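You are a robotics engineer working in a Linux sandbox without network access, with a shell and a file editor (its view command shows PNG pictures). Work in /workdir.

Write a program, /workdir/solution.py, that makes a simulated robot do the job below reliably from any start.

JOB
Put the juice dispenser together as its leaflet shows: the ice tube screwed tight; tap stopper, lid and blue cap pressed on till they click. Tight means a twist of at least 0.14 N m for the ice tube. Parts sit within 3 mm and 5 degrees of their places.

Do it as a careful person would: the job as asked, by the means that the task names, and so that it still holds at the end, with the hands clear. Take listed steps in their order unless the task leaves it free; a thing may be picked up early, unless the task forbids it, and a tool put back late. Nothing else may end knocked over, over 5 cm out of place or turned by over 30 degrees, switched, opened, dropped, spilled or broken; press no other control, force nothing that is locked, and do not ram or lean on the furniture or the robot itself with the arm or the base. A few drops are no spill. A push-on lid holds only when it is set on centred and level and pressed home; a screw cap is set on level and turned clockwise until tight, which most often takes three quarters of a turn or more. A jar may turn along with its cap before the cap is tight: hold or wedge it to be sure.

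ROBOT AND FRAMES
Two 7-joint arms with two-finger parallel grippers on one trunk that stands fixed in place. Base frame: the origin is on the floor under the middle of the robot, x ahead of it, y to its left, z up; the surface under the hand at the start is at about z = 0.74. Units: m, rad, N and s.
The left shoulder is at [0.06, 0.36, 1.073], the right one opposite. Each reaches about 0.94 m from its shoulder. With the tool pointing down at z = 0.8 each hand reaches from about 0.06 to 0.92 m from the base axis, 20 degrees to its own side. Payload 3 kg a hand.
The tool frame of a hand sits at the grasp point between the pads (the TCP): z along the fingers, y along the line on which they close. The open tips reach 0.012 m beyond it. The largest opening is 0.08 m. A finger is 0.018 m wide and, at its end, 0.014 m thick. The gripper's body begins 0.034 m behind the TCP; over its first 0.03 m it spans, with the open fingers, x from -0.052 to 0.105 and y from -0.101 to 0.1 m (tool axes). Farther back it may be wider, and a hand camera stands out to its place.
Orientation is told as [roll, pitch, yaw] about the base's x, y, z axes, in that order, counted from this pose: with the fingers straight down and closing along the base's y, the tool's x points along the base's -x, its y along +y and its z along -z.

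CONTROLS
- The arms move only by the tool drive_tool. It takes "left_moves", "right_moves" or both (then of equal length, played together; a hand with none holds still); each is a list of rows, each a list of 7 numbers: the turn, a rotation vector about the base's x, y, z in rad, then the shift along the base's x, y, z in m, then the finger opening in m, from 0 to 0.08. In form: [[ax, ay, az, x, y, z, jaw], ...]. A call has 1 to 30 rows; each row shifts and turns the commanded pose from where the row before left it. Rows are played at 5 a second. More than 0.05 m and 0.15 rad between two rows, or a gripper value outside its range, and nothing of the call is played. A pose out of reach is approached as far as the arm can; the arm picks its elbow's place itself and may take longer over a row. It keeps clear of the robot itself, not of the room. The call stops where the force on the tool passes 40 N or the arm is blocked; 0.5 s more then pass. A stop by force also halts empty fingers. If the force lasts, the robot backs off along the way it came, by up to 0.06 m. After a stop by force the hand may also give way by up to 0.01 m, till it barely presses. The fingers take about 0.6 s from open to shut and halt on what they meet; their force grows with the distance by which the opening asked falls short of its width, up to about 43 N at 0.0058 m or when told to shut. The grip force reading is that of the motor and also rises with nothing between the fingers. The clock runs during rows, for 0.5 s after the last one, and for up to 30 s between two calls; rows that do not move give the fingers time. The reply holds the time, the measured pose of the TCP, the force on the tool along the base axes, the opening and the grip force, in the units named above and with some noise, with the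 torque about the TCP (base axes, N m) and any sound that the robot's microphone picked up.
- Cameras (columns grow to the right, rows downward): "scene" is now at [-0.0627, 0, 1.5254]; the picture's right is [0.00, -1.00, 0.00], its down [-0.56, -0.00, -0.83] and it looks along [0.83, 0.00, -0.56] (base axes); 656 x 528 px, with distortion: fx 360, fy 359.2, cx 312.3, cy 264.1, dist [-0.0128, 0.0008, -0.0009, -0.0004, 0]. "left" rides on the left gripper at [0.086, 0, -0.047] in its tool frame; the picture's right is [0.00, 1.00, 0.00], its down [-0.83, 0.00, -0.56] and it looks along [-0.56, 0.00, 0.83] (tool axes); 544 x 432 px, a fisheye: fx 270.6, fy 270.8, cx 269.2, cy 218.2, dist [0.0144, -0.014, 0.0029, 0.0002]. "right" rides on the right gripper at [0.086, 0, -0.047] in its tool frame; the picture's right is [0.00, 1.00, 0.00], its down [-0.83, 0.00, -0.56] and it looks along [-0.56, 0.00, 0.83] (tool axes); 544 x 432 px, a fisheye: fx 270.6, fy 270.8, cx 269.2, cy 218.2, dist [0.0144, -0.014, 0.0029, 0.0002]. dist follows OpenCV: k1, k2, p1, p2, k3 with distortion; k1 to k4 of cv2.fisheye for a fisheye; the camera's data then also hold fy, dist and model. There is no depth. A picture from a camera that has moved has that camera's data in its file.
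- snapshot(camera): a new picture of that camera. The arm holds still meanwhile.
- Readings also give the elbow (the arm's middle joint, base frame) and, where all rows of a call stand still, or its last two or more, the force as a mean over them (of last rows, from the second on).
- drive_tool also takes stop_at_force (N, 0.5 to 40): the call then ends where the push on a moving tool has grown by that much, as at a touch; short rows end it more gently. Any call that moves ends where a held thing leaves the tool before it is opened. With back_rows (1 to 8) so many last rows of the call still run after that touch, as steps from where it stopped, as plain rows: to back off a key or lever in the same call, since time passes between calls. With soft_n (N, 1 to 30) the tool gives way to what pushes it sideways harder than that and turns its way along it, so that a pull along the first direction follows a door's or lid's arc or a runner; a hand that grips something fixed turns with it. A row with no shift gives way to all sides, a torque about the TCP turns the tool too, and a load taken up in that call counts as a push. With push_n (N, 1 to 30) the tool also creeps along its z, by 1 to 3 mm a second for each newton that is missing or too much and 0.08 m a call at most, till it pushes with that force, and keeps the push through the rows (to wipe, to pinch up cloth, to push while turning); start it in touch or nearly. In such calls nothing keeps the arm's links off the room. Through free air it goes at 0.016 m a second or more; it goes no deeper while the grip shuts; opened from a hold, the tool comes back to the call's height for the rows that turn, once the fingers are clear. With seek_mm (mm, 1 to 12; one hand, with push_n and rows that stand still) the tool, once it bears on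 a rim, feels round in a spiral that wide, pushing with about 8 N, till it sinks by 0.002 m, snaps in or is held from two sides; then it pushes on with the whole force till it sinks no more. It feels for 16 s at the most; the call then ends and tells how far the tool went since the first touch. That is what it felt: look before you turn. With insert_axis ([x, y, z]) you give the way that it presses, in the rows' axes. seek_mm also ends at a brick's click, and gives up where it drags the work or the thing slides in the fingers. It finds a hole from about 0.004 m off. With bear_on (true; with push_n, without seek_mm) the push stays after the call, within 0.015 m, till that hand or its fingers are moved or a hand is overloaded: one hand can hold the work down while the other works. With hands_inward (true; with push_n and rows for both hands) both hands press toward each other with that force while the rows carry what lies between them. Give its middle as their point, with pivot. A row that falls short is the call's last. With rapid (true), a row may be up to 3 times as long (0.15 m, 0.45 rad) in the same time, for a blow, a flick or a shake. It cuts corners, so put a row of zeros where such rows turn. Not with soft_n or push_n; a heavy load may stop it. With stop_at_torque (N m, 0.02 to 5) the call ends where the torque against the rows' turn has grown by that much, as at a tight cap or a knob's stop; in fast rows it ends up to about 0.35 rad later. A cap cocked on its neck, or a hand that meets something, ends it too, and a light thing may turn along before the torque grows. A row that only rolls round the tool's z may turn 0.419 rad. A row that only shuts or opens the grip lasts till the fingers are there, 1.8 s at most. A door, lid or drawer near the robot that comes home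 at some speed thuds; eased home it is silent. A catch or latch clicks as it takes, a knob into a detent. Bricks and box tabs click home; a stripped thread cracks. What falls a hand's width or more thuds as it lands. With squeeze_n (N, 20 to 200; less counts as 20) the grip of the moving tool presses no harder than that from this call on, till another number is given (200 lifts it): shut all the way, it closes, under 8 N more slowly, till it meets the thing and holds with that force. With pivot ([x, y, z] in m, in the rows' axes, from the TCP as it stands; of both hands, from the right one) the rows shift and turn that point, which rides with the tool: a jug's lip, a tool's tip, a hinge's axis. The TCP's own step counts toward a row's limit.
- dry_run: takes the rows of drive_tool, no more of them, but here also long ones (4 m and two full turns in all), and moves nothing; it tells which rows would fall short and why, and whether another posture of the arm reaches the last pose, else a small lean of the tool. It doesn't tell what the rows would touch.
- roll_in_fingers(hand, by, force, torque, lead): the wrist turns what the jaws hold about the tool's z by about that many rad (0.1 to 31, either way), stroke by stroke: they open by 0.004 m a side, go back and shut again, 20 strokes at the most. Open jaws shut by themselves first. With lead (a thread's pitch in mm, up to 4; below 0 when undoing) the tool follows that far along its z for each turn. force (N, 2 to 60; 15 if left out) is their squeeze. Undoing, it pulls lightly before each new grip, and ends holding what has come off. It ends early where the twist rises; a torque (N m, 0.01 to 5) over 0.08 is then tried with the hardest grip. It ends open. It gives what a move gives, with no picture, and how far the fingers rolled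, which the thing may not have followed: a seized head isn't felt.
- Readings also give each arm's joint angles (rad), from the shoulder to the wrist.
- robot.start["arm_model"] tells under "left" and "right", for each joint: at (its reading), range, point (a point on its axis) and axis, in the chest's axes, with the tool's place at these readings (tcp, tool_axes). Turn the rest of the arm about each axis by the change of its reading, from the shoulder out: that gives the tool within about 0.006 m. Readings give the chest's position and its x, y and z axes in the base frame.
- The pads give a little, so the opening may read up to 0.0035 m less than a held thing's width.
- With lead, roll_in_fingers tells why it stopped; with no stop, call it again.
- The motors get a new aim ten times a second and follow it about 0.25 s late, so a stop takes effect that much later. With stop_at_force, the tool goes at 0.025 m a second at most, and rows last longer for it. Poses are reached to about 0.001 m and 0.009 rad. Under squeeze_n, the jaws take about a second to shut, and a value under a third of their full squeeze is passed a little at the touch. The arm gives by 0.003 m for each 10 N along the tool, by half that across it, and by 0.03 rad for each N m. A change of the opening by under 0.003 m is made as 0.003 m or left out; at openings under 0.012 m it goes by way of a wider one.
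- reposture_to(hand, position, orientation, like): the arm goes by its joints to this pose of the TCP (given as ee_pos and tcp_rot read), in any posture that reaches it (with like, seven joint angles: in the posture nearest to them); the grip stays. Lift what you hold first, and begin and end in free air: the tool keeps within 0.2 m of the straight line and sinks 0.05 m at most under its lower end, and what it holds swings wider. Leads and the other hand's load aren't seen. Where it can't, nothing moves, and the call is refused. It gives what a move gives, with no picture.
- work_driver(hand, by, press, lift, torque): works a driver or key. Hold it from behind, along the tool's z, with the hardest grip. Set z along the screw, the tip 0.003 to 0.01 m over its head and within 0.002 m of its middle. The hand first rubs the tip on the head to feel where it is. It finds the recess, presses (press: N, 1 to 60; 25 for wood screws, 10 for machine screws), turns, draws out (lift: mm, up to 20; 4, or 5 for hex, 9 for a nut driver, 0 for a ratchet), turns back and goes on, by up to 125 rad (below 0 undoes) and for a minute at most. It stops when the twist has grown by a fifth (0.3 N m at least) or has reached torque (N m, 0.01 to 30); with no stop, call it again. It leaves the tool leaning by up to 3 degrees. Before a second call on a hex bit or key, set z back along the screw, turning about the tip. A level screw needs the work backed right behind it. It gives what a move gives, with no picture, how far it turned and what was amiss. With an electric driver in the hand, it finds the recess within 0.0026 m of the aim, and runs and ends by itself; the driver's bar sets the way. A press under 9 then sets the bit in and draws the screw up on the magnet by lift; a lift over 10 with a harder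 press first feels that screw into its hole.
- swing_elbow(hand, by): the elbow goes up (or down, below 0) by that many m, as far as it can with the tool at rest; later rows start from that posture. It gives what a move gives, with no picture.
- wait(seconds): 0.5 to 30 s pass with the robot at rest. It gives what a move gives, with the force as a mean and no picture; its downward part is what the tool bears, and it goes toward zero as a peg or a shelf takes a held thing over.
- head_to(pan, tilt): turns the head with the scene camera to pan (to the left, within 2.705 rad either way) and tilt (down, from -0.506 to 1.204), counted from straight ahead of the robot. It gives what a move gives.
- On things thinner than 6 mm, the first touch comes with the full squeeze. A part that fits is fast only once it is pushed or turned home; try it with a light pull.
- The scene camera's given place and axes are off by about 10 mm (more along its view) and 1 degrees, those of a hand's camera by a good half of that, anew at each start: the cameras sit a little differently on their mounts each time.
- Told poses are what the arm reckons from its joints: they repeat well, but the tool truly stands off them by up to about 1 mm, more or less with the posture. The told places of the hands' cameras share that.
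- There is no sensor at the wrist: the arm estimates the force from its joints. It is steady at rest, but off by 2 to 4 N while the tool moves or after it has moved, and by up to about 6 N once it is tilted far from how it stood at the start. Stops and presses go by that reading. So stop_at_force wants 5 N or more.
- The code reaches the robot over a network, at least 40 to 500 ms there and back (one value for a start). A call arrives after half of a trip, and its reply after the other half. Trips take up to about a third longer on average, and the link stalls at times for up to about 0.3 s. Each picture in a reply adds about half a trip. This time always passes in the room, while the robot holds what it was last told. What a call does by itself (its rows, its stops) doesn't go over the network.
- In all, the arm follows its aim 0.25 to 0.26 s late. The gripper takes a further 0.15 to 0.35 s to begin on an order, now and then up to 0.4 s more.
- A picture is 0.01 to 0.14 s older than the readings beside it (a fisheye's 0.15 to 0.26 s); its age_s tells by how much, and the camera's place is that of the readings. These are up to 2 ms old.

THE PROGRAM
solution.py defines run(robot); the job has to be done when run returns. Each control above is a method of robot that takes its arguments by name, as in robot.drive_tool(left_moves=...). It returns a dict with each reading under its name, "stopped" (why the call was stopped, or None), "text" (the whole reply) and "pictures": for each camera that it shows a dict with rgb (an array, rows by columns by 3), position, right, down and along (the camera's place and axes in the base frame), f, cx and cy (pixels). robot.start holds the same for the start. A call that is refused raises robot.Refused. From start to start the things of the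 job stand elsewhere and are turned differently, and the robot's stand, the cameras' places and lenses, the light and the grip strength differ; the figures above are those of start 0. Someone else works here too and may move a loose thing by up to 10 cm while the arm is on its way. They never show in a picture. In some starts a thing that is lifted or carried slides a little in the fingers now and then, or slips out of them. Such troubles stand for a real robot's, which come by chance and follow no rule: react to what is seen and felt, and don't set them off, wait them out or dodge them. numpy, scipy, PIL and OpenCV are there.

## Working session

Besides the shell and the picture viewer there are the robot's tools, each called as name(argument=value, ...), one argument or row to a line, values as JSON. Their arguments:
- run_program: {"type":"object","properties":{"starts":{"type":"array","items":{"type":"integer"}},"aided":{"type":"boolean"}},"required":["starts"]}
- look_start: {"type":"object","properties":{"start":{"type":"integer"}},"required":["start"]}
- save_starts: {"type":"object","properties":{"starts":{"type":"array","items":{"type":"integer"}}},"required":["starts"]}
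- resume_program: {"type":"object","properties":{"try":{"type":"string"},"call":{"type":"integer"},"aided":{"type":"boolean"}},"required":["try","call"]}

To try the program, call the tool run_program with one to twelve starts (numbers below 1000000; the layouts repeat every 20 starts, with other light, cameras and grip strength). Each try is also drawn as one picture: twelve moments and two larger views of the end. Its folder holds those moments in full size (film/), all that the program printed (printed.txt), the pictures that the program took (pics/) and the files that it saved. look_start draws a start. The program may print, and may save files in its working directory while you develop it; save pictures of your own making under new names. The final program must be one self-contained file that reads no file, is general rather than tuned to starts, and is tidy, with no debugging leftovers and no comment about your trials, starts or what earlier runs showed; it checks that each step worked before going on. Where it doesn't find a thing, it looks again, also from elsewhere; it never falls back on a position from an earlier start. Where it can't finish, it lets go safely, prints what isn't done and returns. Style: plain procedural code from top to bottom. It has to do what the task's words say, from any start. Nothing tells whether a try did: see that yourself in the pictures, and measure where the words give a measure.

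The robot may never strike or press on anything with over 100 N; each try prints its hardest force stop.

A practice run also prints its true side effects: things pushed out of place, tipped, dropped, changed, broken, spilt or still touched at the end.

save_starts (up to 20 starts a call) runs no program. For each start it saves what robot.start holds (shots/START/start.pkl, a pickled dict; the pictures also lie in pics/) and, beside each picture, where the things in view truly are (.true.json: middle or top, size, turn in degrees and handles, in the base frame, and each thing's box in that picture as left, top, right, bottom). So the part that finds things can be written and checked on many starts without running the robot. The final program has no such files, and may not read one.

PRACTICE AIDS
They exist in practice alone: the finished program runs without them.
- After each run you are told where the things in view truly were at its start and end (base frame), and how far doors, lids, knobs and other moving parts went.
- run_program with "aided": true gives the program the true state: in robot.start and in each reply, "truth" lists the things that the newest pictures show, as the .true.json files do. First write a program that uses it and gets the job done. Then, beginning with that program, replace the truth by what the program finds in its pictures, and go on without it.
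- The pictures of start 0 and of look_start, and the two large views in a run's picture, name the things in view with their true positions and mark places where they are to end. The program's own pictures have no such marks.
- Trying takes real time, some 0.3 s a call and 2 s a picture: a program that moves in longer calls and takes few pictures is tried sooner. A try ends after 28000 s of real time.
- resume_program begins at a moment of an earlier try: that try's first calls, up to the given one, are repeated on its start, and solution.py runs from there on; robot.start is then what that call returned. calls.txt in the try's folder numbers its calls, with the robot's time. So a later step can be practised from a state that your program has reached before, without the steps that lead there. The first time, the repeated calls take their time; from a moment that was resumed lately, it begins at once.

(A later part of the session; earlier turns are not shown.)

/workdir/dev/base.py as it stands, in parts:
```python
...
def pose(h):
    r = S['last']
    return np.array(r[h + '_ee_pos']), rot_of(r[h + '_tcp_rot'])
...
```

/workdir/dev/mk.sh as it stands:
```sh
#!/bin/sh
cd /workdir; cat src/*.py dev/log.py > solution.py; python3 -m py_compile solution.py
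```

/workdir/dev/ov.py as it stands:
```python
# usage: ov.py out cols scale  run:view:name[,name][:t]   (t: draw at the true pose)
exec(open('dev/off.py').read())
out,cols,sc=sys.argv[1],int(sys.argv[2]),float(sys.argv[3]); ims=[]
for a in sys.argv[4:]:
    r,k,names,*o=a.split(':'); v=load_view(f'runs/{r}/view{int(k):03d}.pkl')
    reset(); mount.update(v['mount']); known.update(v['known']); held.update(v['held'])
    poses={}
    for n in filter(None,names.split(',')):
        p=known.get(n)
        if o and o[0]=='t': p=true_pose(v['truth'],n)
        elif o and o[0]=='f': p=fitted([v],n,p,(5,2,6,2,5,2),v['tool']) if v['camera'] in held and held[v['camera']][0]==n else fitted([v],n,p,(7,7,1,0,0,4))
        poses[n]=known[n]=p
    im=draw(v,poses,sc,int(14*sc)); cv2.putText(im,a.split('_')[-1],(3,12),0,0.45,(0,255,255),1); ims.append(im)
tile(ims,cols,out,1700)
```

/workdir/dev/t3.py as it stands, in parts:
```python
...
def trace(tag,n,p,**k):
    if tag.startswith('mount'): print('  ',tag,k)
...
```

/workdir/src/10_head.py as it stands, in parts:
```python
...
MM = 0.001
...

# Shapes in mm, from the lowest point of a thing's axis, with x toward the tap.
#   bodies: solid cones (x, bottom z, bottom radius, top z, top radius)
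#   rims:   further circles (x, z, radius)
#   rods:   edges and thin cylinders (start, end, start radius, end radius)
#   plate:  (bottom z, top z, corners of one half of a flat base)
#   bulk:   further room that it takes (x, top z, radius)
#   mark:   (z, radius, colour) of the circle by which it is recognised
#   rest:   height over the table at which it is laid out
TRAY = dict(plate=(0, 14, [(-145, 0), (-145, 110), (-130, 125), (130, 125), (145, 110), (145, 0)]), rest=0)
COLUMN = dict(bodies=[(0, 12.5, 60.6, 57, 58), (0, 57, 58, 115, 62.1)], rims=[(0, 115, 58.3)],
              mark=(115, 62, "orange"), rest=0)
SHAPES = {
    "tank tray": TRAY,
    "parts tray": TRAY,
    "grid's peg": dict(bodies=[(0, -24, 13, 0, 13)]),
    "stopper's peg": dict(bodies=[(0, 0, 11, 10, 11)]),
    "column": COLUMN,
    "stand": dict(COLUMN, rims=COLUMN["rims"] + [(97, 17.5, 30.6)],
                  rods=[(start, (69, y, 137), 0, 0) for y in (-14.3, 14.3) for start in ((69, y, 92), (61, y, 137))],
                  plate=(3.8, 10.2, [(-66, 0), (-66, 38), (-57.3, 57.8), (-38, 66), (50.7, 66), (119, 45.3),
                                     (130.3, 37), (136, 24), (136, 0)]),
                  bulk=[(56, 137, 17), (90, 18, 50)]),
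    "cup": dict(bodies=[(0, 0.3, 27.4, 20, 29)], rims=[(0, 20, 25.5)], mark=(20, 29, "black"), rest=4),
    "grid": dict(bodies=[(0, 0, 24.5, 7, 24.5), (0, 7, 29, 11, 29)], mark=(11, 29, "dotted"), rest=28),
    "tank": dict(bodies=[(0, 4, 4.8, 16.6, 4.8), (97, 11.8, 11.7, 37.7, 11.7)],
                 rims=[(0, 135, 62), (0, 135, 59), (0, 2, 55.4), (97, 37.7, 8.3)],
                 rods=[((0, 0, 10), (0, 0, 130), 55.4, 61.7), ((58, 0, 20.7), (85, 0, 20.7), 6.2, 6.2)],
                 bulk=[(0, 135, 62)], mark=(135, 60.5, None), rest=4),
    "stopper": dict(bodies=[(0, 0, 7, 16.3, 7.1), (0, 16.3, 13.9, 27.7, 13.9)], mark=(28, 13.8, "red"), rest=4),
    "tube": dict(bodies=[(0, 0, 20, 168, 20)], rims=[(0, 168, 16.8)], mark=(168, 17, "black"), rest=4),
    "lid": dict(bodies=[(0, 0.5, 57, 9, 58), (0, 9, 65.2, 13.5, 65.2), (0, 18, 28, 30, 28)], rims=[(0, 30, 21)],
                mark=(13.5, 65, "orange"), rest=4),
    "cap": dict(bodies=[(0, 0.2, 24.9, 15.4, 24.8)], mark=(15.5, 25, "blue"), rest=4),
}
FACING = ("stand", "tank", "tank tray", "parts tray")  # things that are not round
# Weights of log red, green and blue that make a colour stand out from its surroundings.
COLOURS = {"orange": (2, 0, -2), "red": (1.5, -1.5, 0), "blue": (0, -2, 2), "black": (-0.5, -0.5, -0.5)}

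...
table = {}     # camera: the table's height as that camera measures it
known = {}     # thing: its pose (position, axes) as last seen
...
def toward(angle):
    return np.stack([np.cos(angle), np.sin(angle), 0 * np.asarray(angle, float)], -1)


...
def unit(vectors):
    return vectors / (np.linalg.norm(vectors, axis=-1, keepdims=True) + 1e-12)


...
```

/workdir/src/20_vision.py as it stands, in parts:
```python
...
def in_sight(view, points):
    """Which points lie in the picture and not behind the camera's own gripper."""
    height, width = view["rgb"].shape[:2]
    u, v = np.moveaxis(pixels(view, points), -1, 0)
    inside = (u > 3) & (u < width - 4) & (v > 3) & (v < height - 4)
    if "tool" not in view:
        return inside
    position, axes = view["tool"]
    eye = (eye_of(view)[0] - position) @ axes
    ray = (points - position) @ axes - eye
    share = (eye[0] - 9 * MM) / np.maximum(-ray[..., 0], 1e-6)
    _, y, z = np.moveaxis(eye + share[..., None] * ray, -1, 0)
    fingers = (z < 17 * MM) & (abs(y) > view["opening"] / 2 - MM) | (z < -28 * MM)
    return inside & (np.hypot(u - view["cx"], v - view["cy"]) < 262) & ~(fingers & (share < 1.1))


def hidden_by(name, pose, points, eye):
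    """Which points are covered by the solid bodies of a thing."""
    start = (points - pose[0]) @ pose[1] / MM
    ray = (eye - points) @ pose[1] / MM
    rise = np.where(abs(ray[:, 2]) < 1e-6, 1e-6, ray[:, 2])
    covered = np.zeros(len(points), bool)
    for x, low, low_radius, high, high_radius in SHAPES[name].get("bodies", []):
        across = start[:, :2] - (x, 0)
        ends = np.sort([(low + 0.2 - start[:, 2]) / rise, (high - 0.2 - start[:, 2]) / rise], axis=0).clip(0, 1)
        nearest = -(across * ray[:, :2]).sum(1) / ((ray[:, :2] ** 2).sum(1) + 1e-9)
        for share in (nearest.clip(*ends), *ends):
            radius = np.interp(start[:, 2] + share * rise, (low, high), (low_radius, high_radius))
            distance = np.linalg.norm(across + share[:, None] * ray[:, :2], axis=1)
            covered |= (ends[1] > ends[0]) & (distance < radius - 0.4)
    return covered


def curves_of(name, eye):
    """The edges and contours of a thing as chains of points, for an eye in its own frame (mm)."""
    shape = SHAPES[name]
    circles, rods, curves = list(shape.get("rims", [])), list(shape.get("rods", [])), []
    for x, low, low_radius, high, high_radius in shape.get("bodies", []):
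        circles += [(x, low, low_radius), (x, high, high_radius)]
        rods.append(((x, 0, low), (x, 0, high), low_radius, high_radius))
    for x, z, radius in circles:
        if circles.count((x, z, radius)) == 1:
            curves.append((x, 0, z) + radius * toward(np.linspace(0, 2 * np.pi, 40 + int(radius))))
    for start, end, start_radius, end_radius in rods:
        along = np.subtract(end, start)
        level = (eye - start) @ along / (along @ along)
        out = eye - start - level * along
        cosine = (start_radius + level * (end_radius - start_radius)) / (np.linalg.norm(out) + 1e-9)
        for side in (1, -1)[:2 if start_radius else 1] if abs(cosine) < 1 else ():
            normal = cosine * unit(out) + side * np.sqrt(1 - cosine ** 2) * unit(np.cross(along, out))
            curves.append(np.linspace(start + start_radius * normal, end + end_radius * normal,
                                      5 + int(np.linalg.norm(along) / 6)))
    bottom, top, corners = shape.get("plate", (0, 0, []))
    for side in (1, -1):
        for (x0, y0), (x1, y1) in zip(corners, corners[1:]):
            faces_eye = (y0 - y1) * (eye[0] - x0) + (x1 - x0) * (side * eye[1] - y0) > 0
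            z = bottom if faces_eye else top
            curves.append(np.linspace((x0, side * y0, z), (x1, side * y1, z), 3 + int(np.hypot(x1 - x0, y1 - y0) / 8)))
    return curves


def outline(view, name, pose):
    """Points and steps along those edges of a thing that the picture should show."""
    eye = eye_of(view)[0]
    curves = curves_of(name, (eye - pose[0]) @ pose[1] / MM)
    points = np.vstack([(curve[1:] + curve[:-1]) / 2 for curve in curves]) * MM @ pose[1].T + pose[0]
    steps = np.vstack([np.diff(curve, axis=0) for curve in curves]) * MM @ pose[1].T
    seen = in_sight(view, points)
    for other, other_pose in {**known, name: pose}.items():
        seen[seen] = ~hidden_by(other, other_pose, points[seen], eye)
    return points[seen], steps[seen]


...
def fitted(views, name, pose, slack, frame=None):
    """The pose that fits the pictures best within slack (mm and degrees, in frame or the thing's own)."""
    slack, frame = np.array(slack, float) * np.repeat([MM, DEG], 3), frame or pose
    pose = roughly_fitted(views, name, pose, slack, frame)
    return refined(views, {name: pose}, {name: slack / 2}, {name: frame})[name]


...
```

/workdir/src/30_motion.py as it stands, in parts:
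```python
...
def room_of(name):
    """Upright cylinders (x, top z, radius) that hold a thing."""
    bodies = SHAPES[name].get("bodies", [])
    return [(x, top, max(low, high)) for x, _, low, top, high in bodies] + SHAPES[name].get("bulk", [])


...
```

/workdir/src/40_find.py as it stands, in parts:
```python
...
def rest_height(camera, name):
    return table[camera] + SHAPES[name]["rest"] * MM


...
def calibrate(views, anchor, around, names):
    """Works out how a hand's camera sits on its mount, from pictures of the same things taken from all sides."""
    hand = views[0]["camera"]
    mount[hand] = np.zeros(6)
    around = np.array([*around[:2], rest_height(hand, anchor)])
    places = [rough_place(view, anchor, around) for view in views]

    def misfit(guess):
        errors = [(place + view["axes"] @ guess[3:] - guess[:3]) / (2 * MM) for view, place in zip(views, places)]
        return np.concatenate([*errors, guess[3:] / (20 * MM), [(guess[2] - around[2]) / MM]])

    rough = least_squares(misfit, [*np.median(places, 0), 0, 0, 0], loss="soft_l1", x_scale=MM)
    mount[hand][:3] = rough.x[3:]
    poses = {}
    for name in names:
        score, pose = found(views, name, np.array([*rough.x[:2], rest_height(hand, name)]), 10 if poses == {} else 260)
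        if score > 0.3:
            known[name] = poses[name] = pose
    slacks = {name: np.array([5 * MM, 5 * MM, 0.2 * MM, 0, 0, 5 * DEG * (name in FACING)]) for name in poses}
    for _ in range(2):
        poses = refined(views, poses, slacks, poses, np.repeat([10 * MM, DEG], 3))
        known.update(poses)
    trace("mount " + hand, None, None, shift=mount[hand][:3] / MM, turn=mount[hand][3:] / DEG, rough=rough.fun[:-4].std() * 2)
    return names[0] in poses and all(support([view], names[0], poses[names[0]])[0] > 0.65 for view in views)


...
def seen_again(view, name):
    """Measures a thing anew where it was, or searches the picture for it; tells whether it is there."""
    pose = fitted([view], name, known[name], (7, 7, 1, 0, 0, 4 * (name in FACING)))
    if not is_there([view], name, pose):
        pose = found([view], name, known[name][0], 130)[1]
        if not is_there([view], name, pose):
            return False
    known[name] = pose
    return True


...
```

View /workdir/dev/a.png

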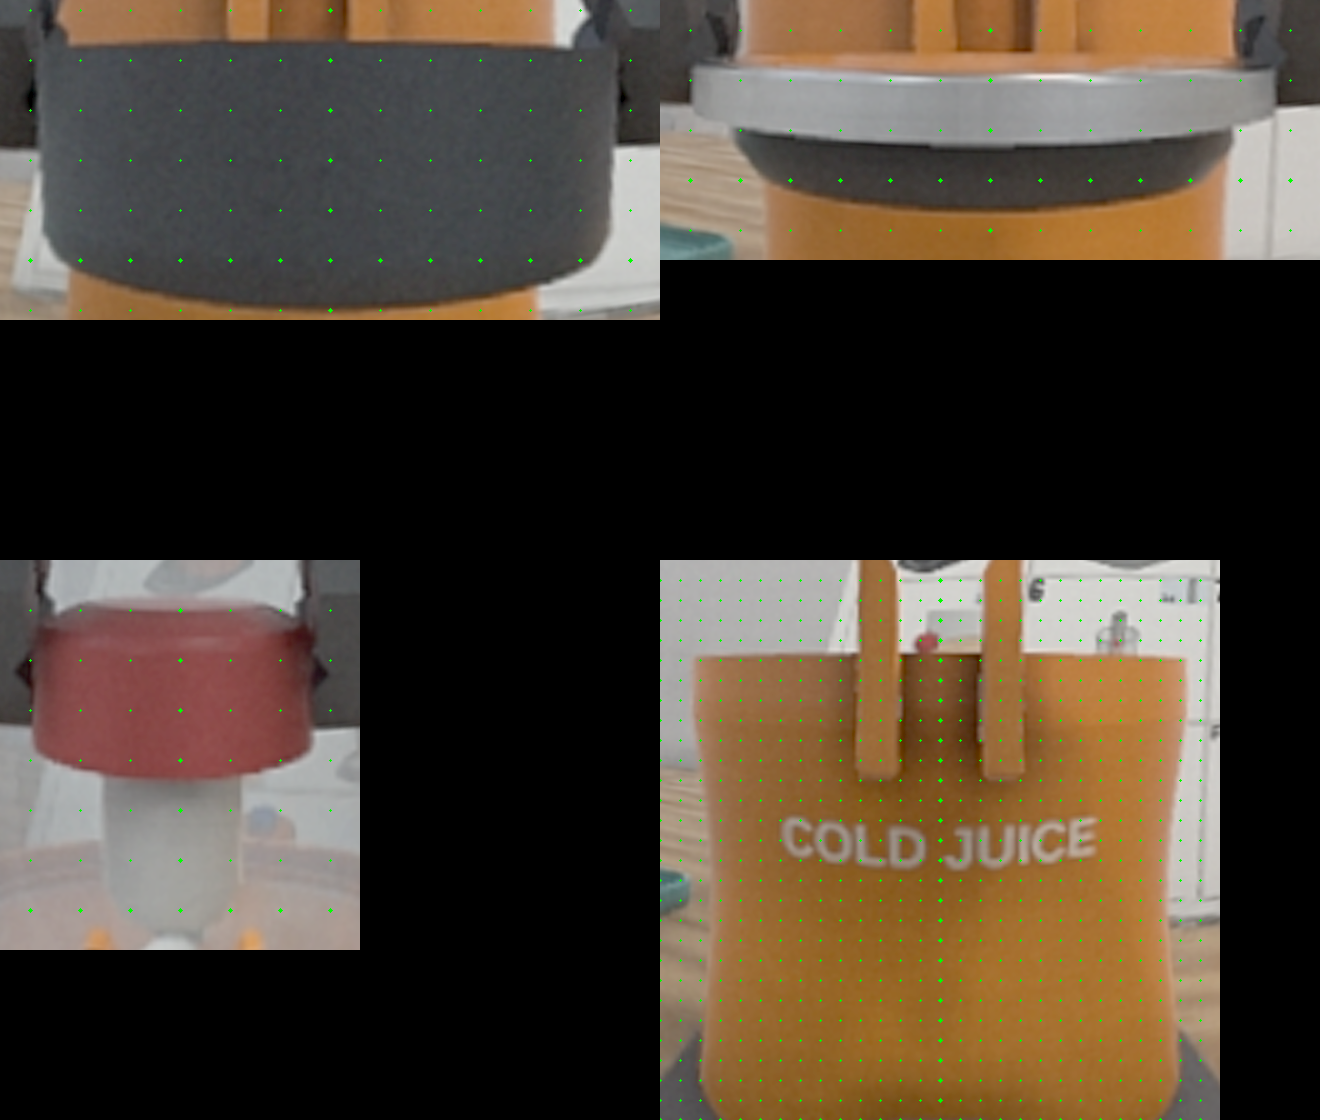

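View /workdir/dev/b.png

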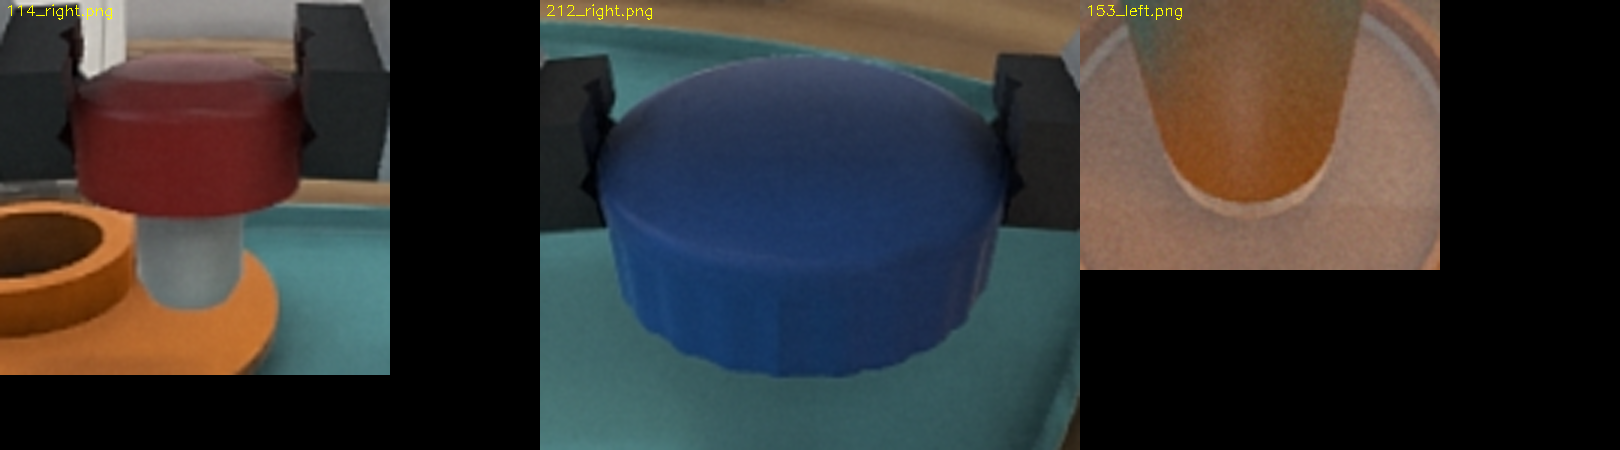

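```bash
cd /workdir; python3 - <<'E'
s=open('src/10_head.py').read()
a=s.index('# Shapes in mm'); b=s.index('FACING =')
s=s[:a]+'''# Shapes in mm, from the lowest point of a thing's axis, with x toward the tap.
#   bodies: solids of revolution, as x of the axis: (z, radius) from the bottom up
#   rims:   further circles (x, z, radius)
#   rods:   edges and thin cylinders (start, end, start radius, end radius)
#   plate:  (bottom z, top z, corners of one half of a flat base)
#   bulk:   further room that it takes (x, top z, radius)
#   mark:   (z, radius, colour) of the circle by which it is recognised
#   rest:   height over the table at which it is laid out
TRAY = dict(plate=(0, 14, [(-145, 0), (-145, 110), (-130, 125), (130, 125), (145, 110), (145, 0)]), rest=0)
COLUMN = dict(bodies={0: [(12.5, 60.5), (55, 57), (100, 62), (115, 62)]}, rims=[(0, 115, 58.3)],
              mark=(115, 62, "orange"), rest=0)
SHAPES = {
    "tank tray": TRAY,
    "parts tray": TRAY,
    "grid's peg": dict(bodies={0: [(-24, 13), (0, 13)]}),
    "stopper's peg": dict(bodies={0: [(0, 11), (10, 11)]}),
    "column": COLUMN,
    "stand": dict(COLUMN, bodies={**COLUMN["bodies"], 97: [(12.5, 33), (17.5, 33)]},
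                  rims=COLUMN["rims"] + [(97, 17.5, 30.6)],
                  rods=[(start, (69, y, 137), 0, 0) for y in (-14.3, 14.3) for start in ((69, y, 92), (61, y, 137))],
                  plate=(4.5, 10.2, [(-66, 0), (-66, 38), (-57.3, 57.8), (-38, 66), (50.7, 66), (119, 45.3),
                                     (130.3, 37), (136, 24), (136, 0)]),
                  bulk=[(56, 137, 17), (90, 12, 50)]),
    "cup": dict(bodies={0: [(0, 26), (3, 28.3), (20, 29)]}, rims=[(0, 20, 25.5)], mark=(20, 29, "black"), rest=4),
    "grid": dict(bodies={0: [(0, 21.5), (4, 25), (6.5, 25), (6.5, 29), (11, 29)]}, mark=(11, 29, "dotted"), rest=28),
    "tank": dict(bodies={0: [(4, 4.8), (16.6, 4.8)], 97: [(11.8, 11.7), (37.7, 11.7)]},
                 rims=[(0, 135, 62), (0, 135, 59), (0, 2, 55.4), (97, 37.7, 8.3)],
                 rods=[((0, 0, 10), (0, 0, 130), 55.4, 61.7), ((58, 0, 20.7), (85, 0, 20.7), 6.2, 6.2)],
                 bulk=[(0, 135, 62)], mark=(135, 60.5, None), rest=4),
    "stopper": dict(bodies={0: [(0, 4.5), (3.5, 7), (16.3, 7), (16.3, 14), (28, 14), (31, 9.5)]},
                    mark=(28, 14, "red"), rest=4),
    "tube": dict(bodies={0: [(0, 20), (168, 20)]}, rims=[(0, 168, 16.8)], mark=(168, 17, "black"), rest=4),
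    "lid": dict(bodies={0: [(0.5, 57), (9, 58), (9, 65), (13.5, 65), (18, 28), (30, 28)]}, rims=[(0, 30, 21)],
                mark=(13.5, 65, "orange"), rest=4),
    "cap": dict(bodies={0: [(0, 24.8), (14.5, 24.8), (18, 19)]}, mark=(15, 25, "blue"), rest=4),
}
'''+s[b:]
open('src/10_head.py','w').write(s)

s=open('src/20_vision.py').read()
a=s.index('def hidden_by('); b=s.index('    for start, end, start_radius, end_radius in rods:')
s=s[:a]+'''def cones_of(name):
    """The slices of a thing's solid bodies, as (x, bottom z, bottom radius, top z, top radius)."""
    return [(x, *low, *high) for x, profile in SHAPES[name].get("bodies", {}).items()
            for low, high in zip(profile, profile[1:]) if high[0] > low[0]]


def hidden_by(name, pose, points, eye):
    """Which points are covered by the solid bodies of a thing."""
    start = (points - pose[0]) @ pose[1] / MM
    ray = (eye - points) @ pose[1] / MM
    rise = np.where(abs(ray[:, 2]) < 1e-6, 1e-6, ray[:, 2])
    covered = np.zeros(len(points), bool)
    for x, low, low_radius, high, high_radius in cones_of(name):
        across = start[:, :2] - (x, 0)
        ends = np.sort([(low + 0.2 - start[:, 2]) / rise, (high - 0.2 - start[:, 2]) / rise], axis=0).clip(0, 1)
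        nearest = -(across * ray[:, :2]).sum(1) / ((ray[:, :2] ** 2).sum(1) + 1e-9)
        for share in (nearest.clip(*ends), *ends):
            radius = np.interp(start[:, 2] + share * rise, (low, high), (low_radius, high_radius))
            distance = np.linalg.norm(across + share[:, None] * ray[:, :2], axis=1)
            covered |= (ends[1] > ends[0]) & (distance < radius - 0.4)
    return covered


def circle(x, z, radius):
    return (x, 0, z) + radius * toward(np.linspace(0, 2 * np.pi, 40 + int(radius)))


def curves_of(name, eye):
    """The sharp edges and the contours of a thing as chains of points, for an eye in its own frame (mm)."""
    shape = SHAPES[name]
    curves = [circle(*rim) for rim in shape.get("rims", [])]
    for x, profile in shape.get("bodies", {}).items():
        slopes = unit(np.diff([(profile[0][0], 0), *profile, (profile[-1][0], 0)], axis=0))
        for (z, radius), below, above in zip(profile, slopes, slopes[1:]):
            ring = circle(x, z, radius)
            outward = ((eye - ring) * (ring - (x, 0, z))).sum(1) / radius
            faces = [rise * outward > widening * (eye[2] - z) for rise, widening in (below, above)]
            shows = (faces[0] != faces[1]) | faces[0] & (below @ above < 0.4)
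            curves.append(np.where(shows[:, None], ring, np.nan))
    rods = shape.get("rods", []) + [((x, 0, low), (x, 0, high), low_radius, high_radius)
                                    for x, low, low_radius, high, high_radius in cones_of(name)]
'''+s[b:]
s=s.replace('''    seen = in_sight(view, points)
    for other''','''    seen = in_sight(view, points) & ~np.isnan(points[:, 0])
    for other''')
s=s.replace("fingers = (z < 17 * MM) & (abs(y) > view[\"opening\"] / 2 - MM)","fingers = (z < 14 * MM) & (abs(y) > view[\"opening\"] / 2 - MM)")
open('src/20_vision.py','w').write(s)

s=open('src/30_motion.py').read()
s=s.replace('''    bodies = SHAPES[name].get("bodies", [])
    return [(x, top, max(low, high)) for x, _, low, top, high in bodies] + SHAPES[name].get("bulk", [])''','''    return [(x, top, max(low, high)) for x, _, low, top, high in cones_of(name)] + SHAPES[name].get("bulk", [])''')
open('src/30_motion.py','w').write(s)

s=open('src/40_find.py').read()
s=s.replace('''    trace("mount "''','''    table[hand] += np.mean([pose[0][2] - rest_height(hand, name) for name, pose in poses.items()])
    trace("mount "''').replace("rough=rough.fun[:-4].std() * 2)","rough=rough.fun[:-4].std() * 2, table=table[hand] / MM)")
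s=s.replace('''    pose = fitted([view], name, known[name], (7, 7, 1, 0, 0, 4 * (name in FACING)))
''','''    pose = fitted([view], name, known[name], (7, 7, 0.3, 0, 0, 4 * (name in FACING)))
''')
open('src/40_find.py','w').write(s)
E
dev/mk.sh; python3 dev/ov.py dev/a.png 4 2.2 015_start1:14:cup:f 015_start1:18:grid:f 015_start1:17:grid:f 015_start1:26:stopper:f 015_start3:14:stand:f 015_start3:15:stand:f 015_start1:9:lid,cap:f 015_start1:25:stopper:f
```

```text
Traceback (most recent call last):
  File "/workdir/dev/ov.py", line 11, in <module>
    elif o and o[0]=='f': p=fitted([v],n,p,(5,2,6,2,5,2),v['tool']) if v['camera'] in held and held[v['camera']][0]==n else fitted([v],n,p,(7,7,1,0,0,4))
                                                                                                                            ~~~~~~^^^^^^^^^^^^^^^^^^^^^^^
  File "src", line 364, in fitted
  File "src", line 320, in roughly_fitted
TypeError: 'NoneType' object is not subscriptable
```

View /workdir/dev/a.png

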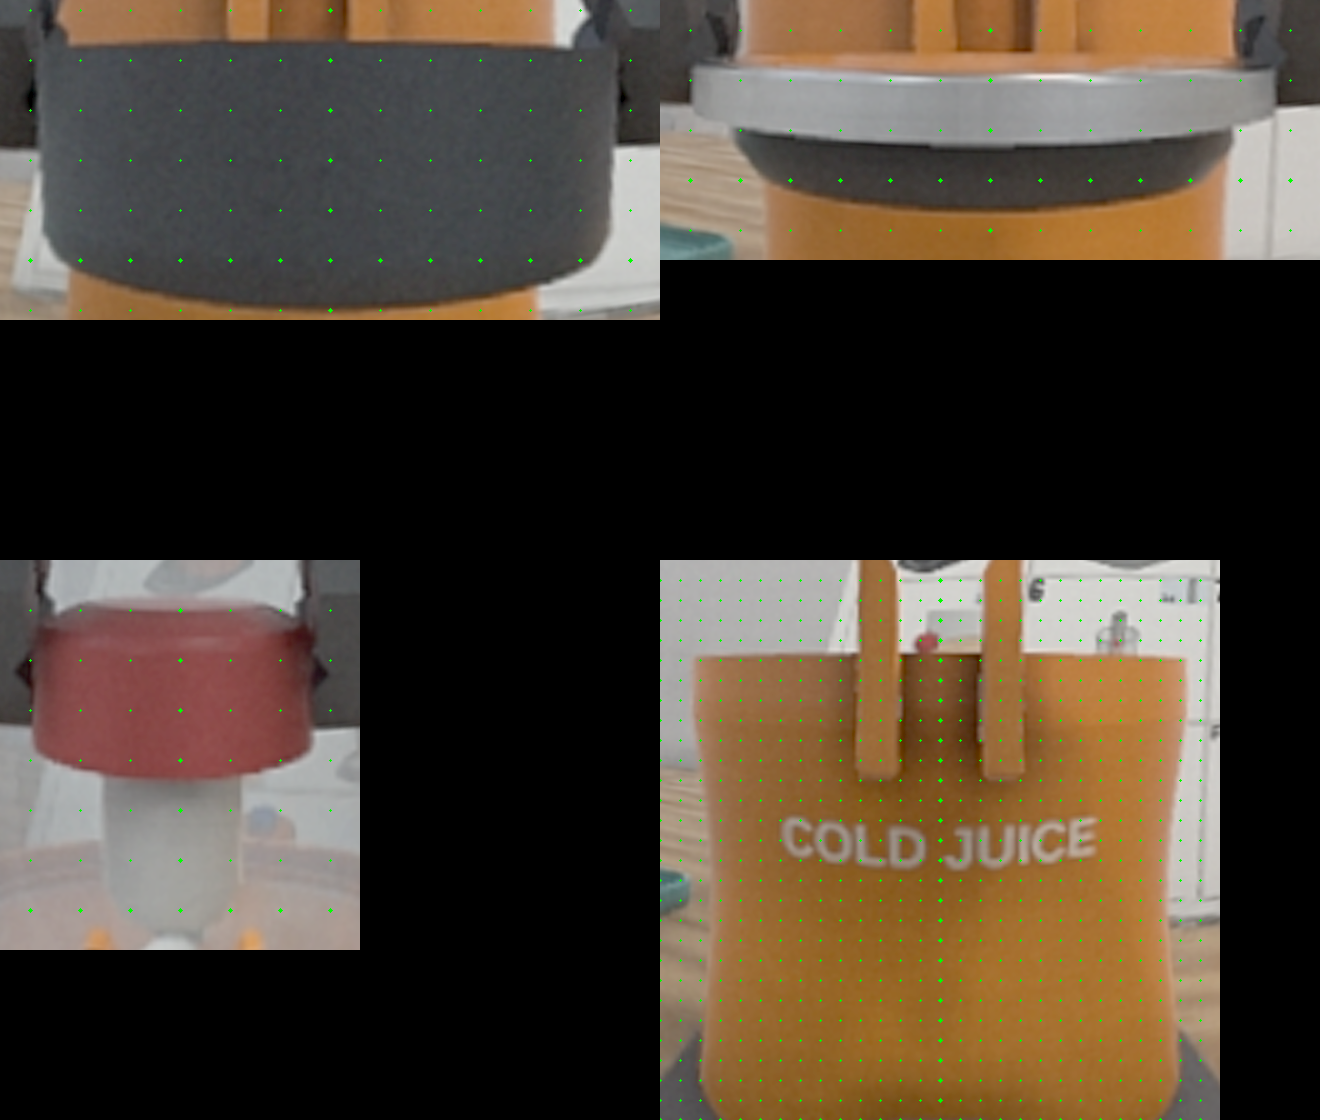

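```bash
cd /workdir; ls; ls dev runs | head -100; cat src/10_head.py
```

```text
__pycache__
dev
pics
runs
shots
solution.py
src
start0
dev:
a.png
aided.py
b.png
ba.py
base.py
c.png
cal.pkl
cams.py
d.png
geo.py
log.py
mk.sh
o1.txt
o2.txt
off.py
ortho.py
ov.py
shapes.py
sheet.py
sheet0.png
sheet1.png
sheet2.png
sheet3.png
side.py
t1.py
t2.py
t3.py
t4.py
t5.py
t6.py
t_survey.py
tab.py
view.py
vis.py

runs:
002_start1
003_start7
004_start3
005_start3
006_start3
007_start1
008_start1
009_start1
010_start1
011_start0
012_start3
013_start1
014_start0
014_start12
014_start17
014_start2
014_start5
014_start8
015_start1
015_start3
"""Puts the juice dispenser together in the leaflet's order, guided by the hand cameras."""
import cv2
import numpy as np
from scipy.ndimage import grey_dilation, maximum_filter
from scipy.optimize import least_squares
from scipy.spatial.transform import Rotation

MM = 0.001
DEG = np.pi / 180
UP = np.array([0.0, 0.0, 1.0])
PIXEL = 1 / 270  # angle of one pixel of a hand camera
FINGERS_DOWN = np.diag([-1.0, 1.0, -1.0])
CAMERA_AT = np.array([0.086, 0.0, -0.047])
CAMERA_ALONG = np.array([-0.562, 0.0, 0.827])
SIDE = {"left": 1, "right": -1}

# Shapes in mm, from the lowest point of a thing's axis, with x toward the tap.
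#   bodies: solids of revolution, as x of the axis: (z, radius) from the bottom up
#   rims:   further circles (x, z, radius)
#   rods:   edges and thin cylinders (start, end, start radius, end radius)
#   plate:  (bottom z, top z, corners of one half of a flat base)
#   bulk:   further room that it takes (x, top z, radius)
#   mark:   (z, radius, colour) of the circle by which it is recognised
#   rest:   height over the table at which it is laid out
TRAY = dict(plate=(0, 14, [(-145, 0), (-145, 110), (-130, 125), (130, 125), (145, 110), (145, 0)]), rest=0)
COLUMN = dict(bodies={0: [(12.5, 60.5), (55, 57), (100, 62), (115, 62)]}, rims=[(0, 115, 58.3)],
              mark=(115, 62, "orange"), rest=0)
SHAPES = {
    "tank tray": TRAY,
    "parts tray": TRAY,
    "grid's peg": dict(bodies={0: [(-24, 13), (0, 13)]}),
    "stopper's peg": dict(bodies={0: [(0, 11), (10, 11)]}),
    "column": COLUMN,
    "stand": dict(COLUMN, bodies={**COLUMN["bodies"], 97: [(12.5, 33), (17.5, 33)]},
                  rims=COLUMN["rims"] + [(97, 17.5, 30.6)],
                  rods=[(start, (69, y, 137), 0, 0) for y in (-14.3, 14.3) for start in ((69, y, 92), (61, y, 137))],
                  plate=(4.5, 10.2, [(-66, 0), (-66, 38), (-57.3, 57.8), (-38, 66), (50.7, 66), (119, 45.3),
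                                     (130.3, 37), (136, 24), (136, 0)]),
                  bulk=[(56, 137, 17), (90, 12, 50)]),
    "cup": dict(bodies={0: [(0, 26), (3, 28.3), (20, 29)]}, rims=[(0, 20, 25.5)], mark=(20, 29, "black"), rest=4),
    "grid": dict(bodies={0: [(0, 21.5), (4, 25), (6.5, 25), (6.5, 29), (11, 29)]}, mark=(11, 29, "dotted"), rest=28),
    "tank": dict(bodies={0: [(4, 4.8), (16.6, 4.8)], 97: [(11.8, 11.7), (37.7, 11.7)]},
                 rims=[(0, 135, 62), (0, 135, 59), (0, 2, 55.4), (97, 37.7, 8.3)],
                 rods=[((0, 0, 10), (0, 0, 130), 55.4, 61.7), ((58, 0, 20.7), (85, 0, 20.7), 6.2, 6.2)],
                 bulk=[(0, 135, 62)], mark=(135, 60.5, None), rest=4),
    "stopper": dict(bodies={0: [(0, 4.5), (3.5, 7), (16.3, 7), (16.3, 14), (28, 14), (31, 9.5)]},
                    mark=(28, 14, "red"), rest=4),
    "tube": dict(bodies={0: [(0, 20), (168, 20)]}, rims=[(0, 168, 16.8)], mark=(168, 17, "black"), rest=4),
    "lid": dict(bodies={0: [(0.5, 57), (9, 58), (9, 65), (13.5, 65), (18, 28), (30, 28)]}, rims=[(0, 30, 21)],
                mark=(13.5, 65, "orange"), rest=4),
    "cap": dict(bodies={0: [(0, 24.8), (14.5, 24.8), (18, 19)]}, mark=(15, 25, "blue"), rest=4),
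}
FACING = ("stand", "tank", "tank tray", "parts tray")  # things that are not round
# Weights of log red, green and blue that make a colour stand out from its surroundings.
COLOURS = {"orange": (2, 0, -2), "red": (1.5, -1.5, 0), "blue": (0, -2, 2), "black": (-0.5, -0.5, -0.5)}

# The parts in the leaflet's order, in mm and degrees.
#   width, opening: of the grip; tips: height of the fingertips on the part; tilts: of the fingers, the best first
#   on, seat: the thing that takes the part, and (x, z) of its place there
#   lead_in: from how far over its place the part can touch; play: how far over it the part rests before it is home
#   peek: from where (back, sideways, up) the hand sees both the part and its place
PARTS = {
    "cup": dict(hand="right", width=57, opening=76, squeeze=20, tips=7, tilts=[33],
                on="stand", seat=(97, 12), lead_in=6, play=0, peek=(55, 0, 65)),
    "grid": dict(hand="right", width=57, opening=76, squeeze=20, tips=3.5, tilts=[33],
                 on="stand", seat=(97, 26), lead_in=7, play=3, peek=(55, 0, 65)),
    "tank": dict(hand="left", width=3.5, opening=32, squeeze=200, tips=110, tilts=[0],
                 on="stand", seat=(0, 105), lead_in=32, play=0, peek=(0, 60, 70)),
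    "stopper": dict(hand="right", width=27, opening=50, squeeze=200, tips=15, tilts=[25],
                    on="tank", seat=(97, 22), lead_in=16, play=1, peek=(35, 0, 40)),
    "tube": dict(hand="left", width=39.5, opening=66, squeeze=200, tips=144, tilts=[0],
                 on="tank", seat=(0, 5), lead_in=12, play=4, peek=(0, 0, 150)),
    "lid": dict(hand="right", width=55, opening=76, squeeze=200, tips=19.5, tilts=[0, 10, 20, 27, 32],
                on="tube", seat=(0, 121), lead_in=47, play=1, peek=(0, 125, 70)),
    "cap": dict(hand="right", width=49, opening=66, squeeze=200, tips=4, tilts=[0, 10, 20, 27, 32],
                on="tube", seat=(0, 157), lead_in=11, play=2, peek=(0, 60, 40)),
}
PRESSED = ("stopper", "lid", "cap")

readings = {}  # the newest readings of the robot
jaw = {}       # hand: the opening last asked for
mount = {}     # camera: how it sits off its told place (shift and turn in its own axes)
table = {}     # camera: the table's height as that camera measures it
known = {}     # thing: its pose (position, axes) as last seen
heard = []     # the sounds of the present step
held = {}      # hand: (thing, its pose in the tool's frame)


# ---------------------------------------------------------------- geometry

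def turned(rotation_vector):
    return Rotation.from_rotvec(rotation_vector).as_matrix()


def turn_between(axes, goal):
    return Rotation.from_matrix(goal @ axes.T).as_rotvec()


def toward(angle):
    return np.stack([np.cos(angle), np.sin(angle), 0 * np.asarray(angle, float)], -1)


def wrapped(angle, middle=0.0):
    return (angle - middle + np.pi) % (2 * np.pi) - np.pi + middle


def unit(vectors):
    return vectors / (np.linalg.norm(vectors, axis=-1, keepdims=True) + 1e-12)


def bearing(vector):
    return np.arctan2(vector[1], vector[0])


def combined(frame, pose):
    return frame[0] + frame[1] @ pose[0], frame[1] @ pose[1]


def relative(frame, pose):
    return (pose[0] - frame[0]) @ frame[1], frame[1].T @ pose[1]


def nudged(pose, step, frame):
    """The pose after a step (shift and turn) that is given in a frame."""
    return combined(frame, combined((step[:3], turned(step[3:])), relative(frame, pose)))


def pointing(heading, tilt=0.0):
    """Tool axes with the camera looking toward heading and the fingers leaning that way by tilt."""
    return turned(heading * UP) @ turned([0, -tilt, 0]) @ FINGERS_DOWN


def tool(hand):
    axes = Rotation.from_euler("xyz", readings[hand + "_tcp_rot"]).as_matrix() @ FINGERS_DOWN
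    return np.array(readings[hand + "_ee_pos"], float), axes
```

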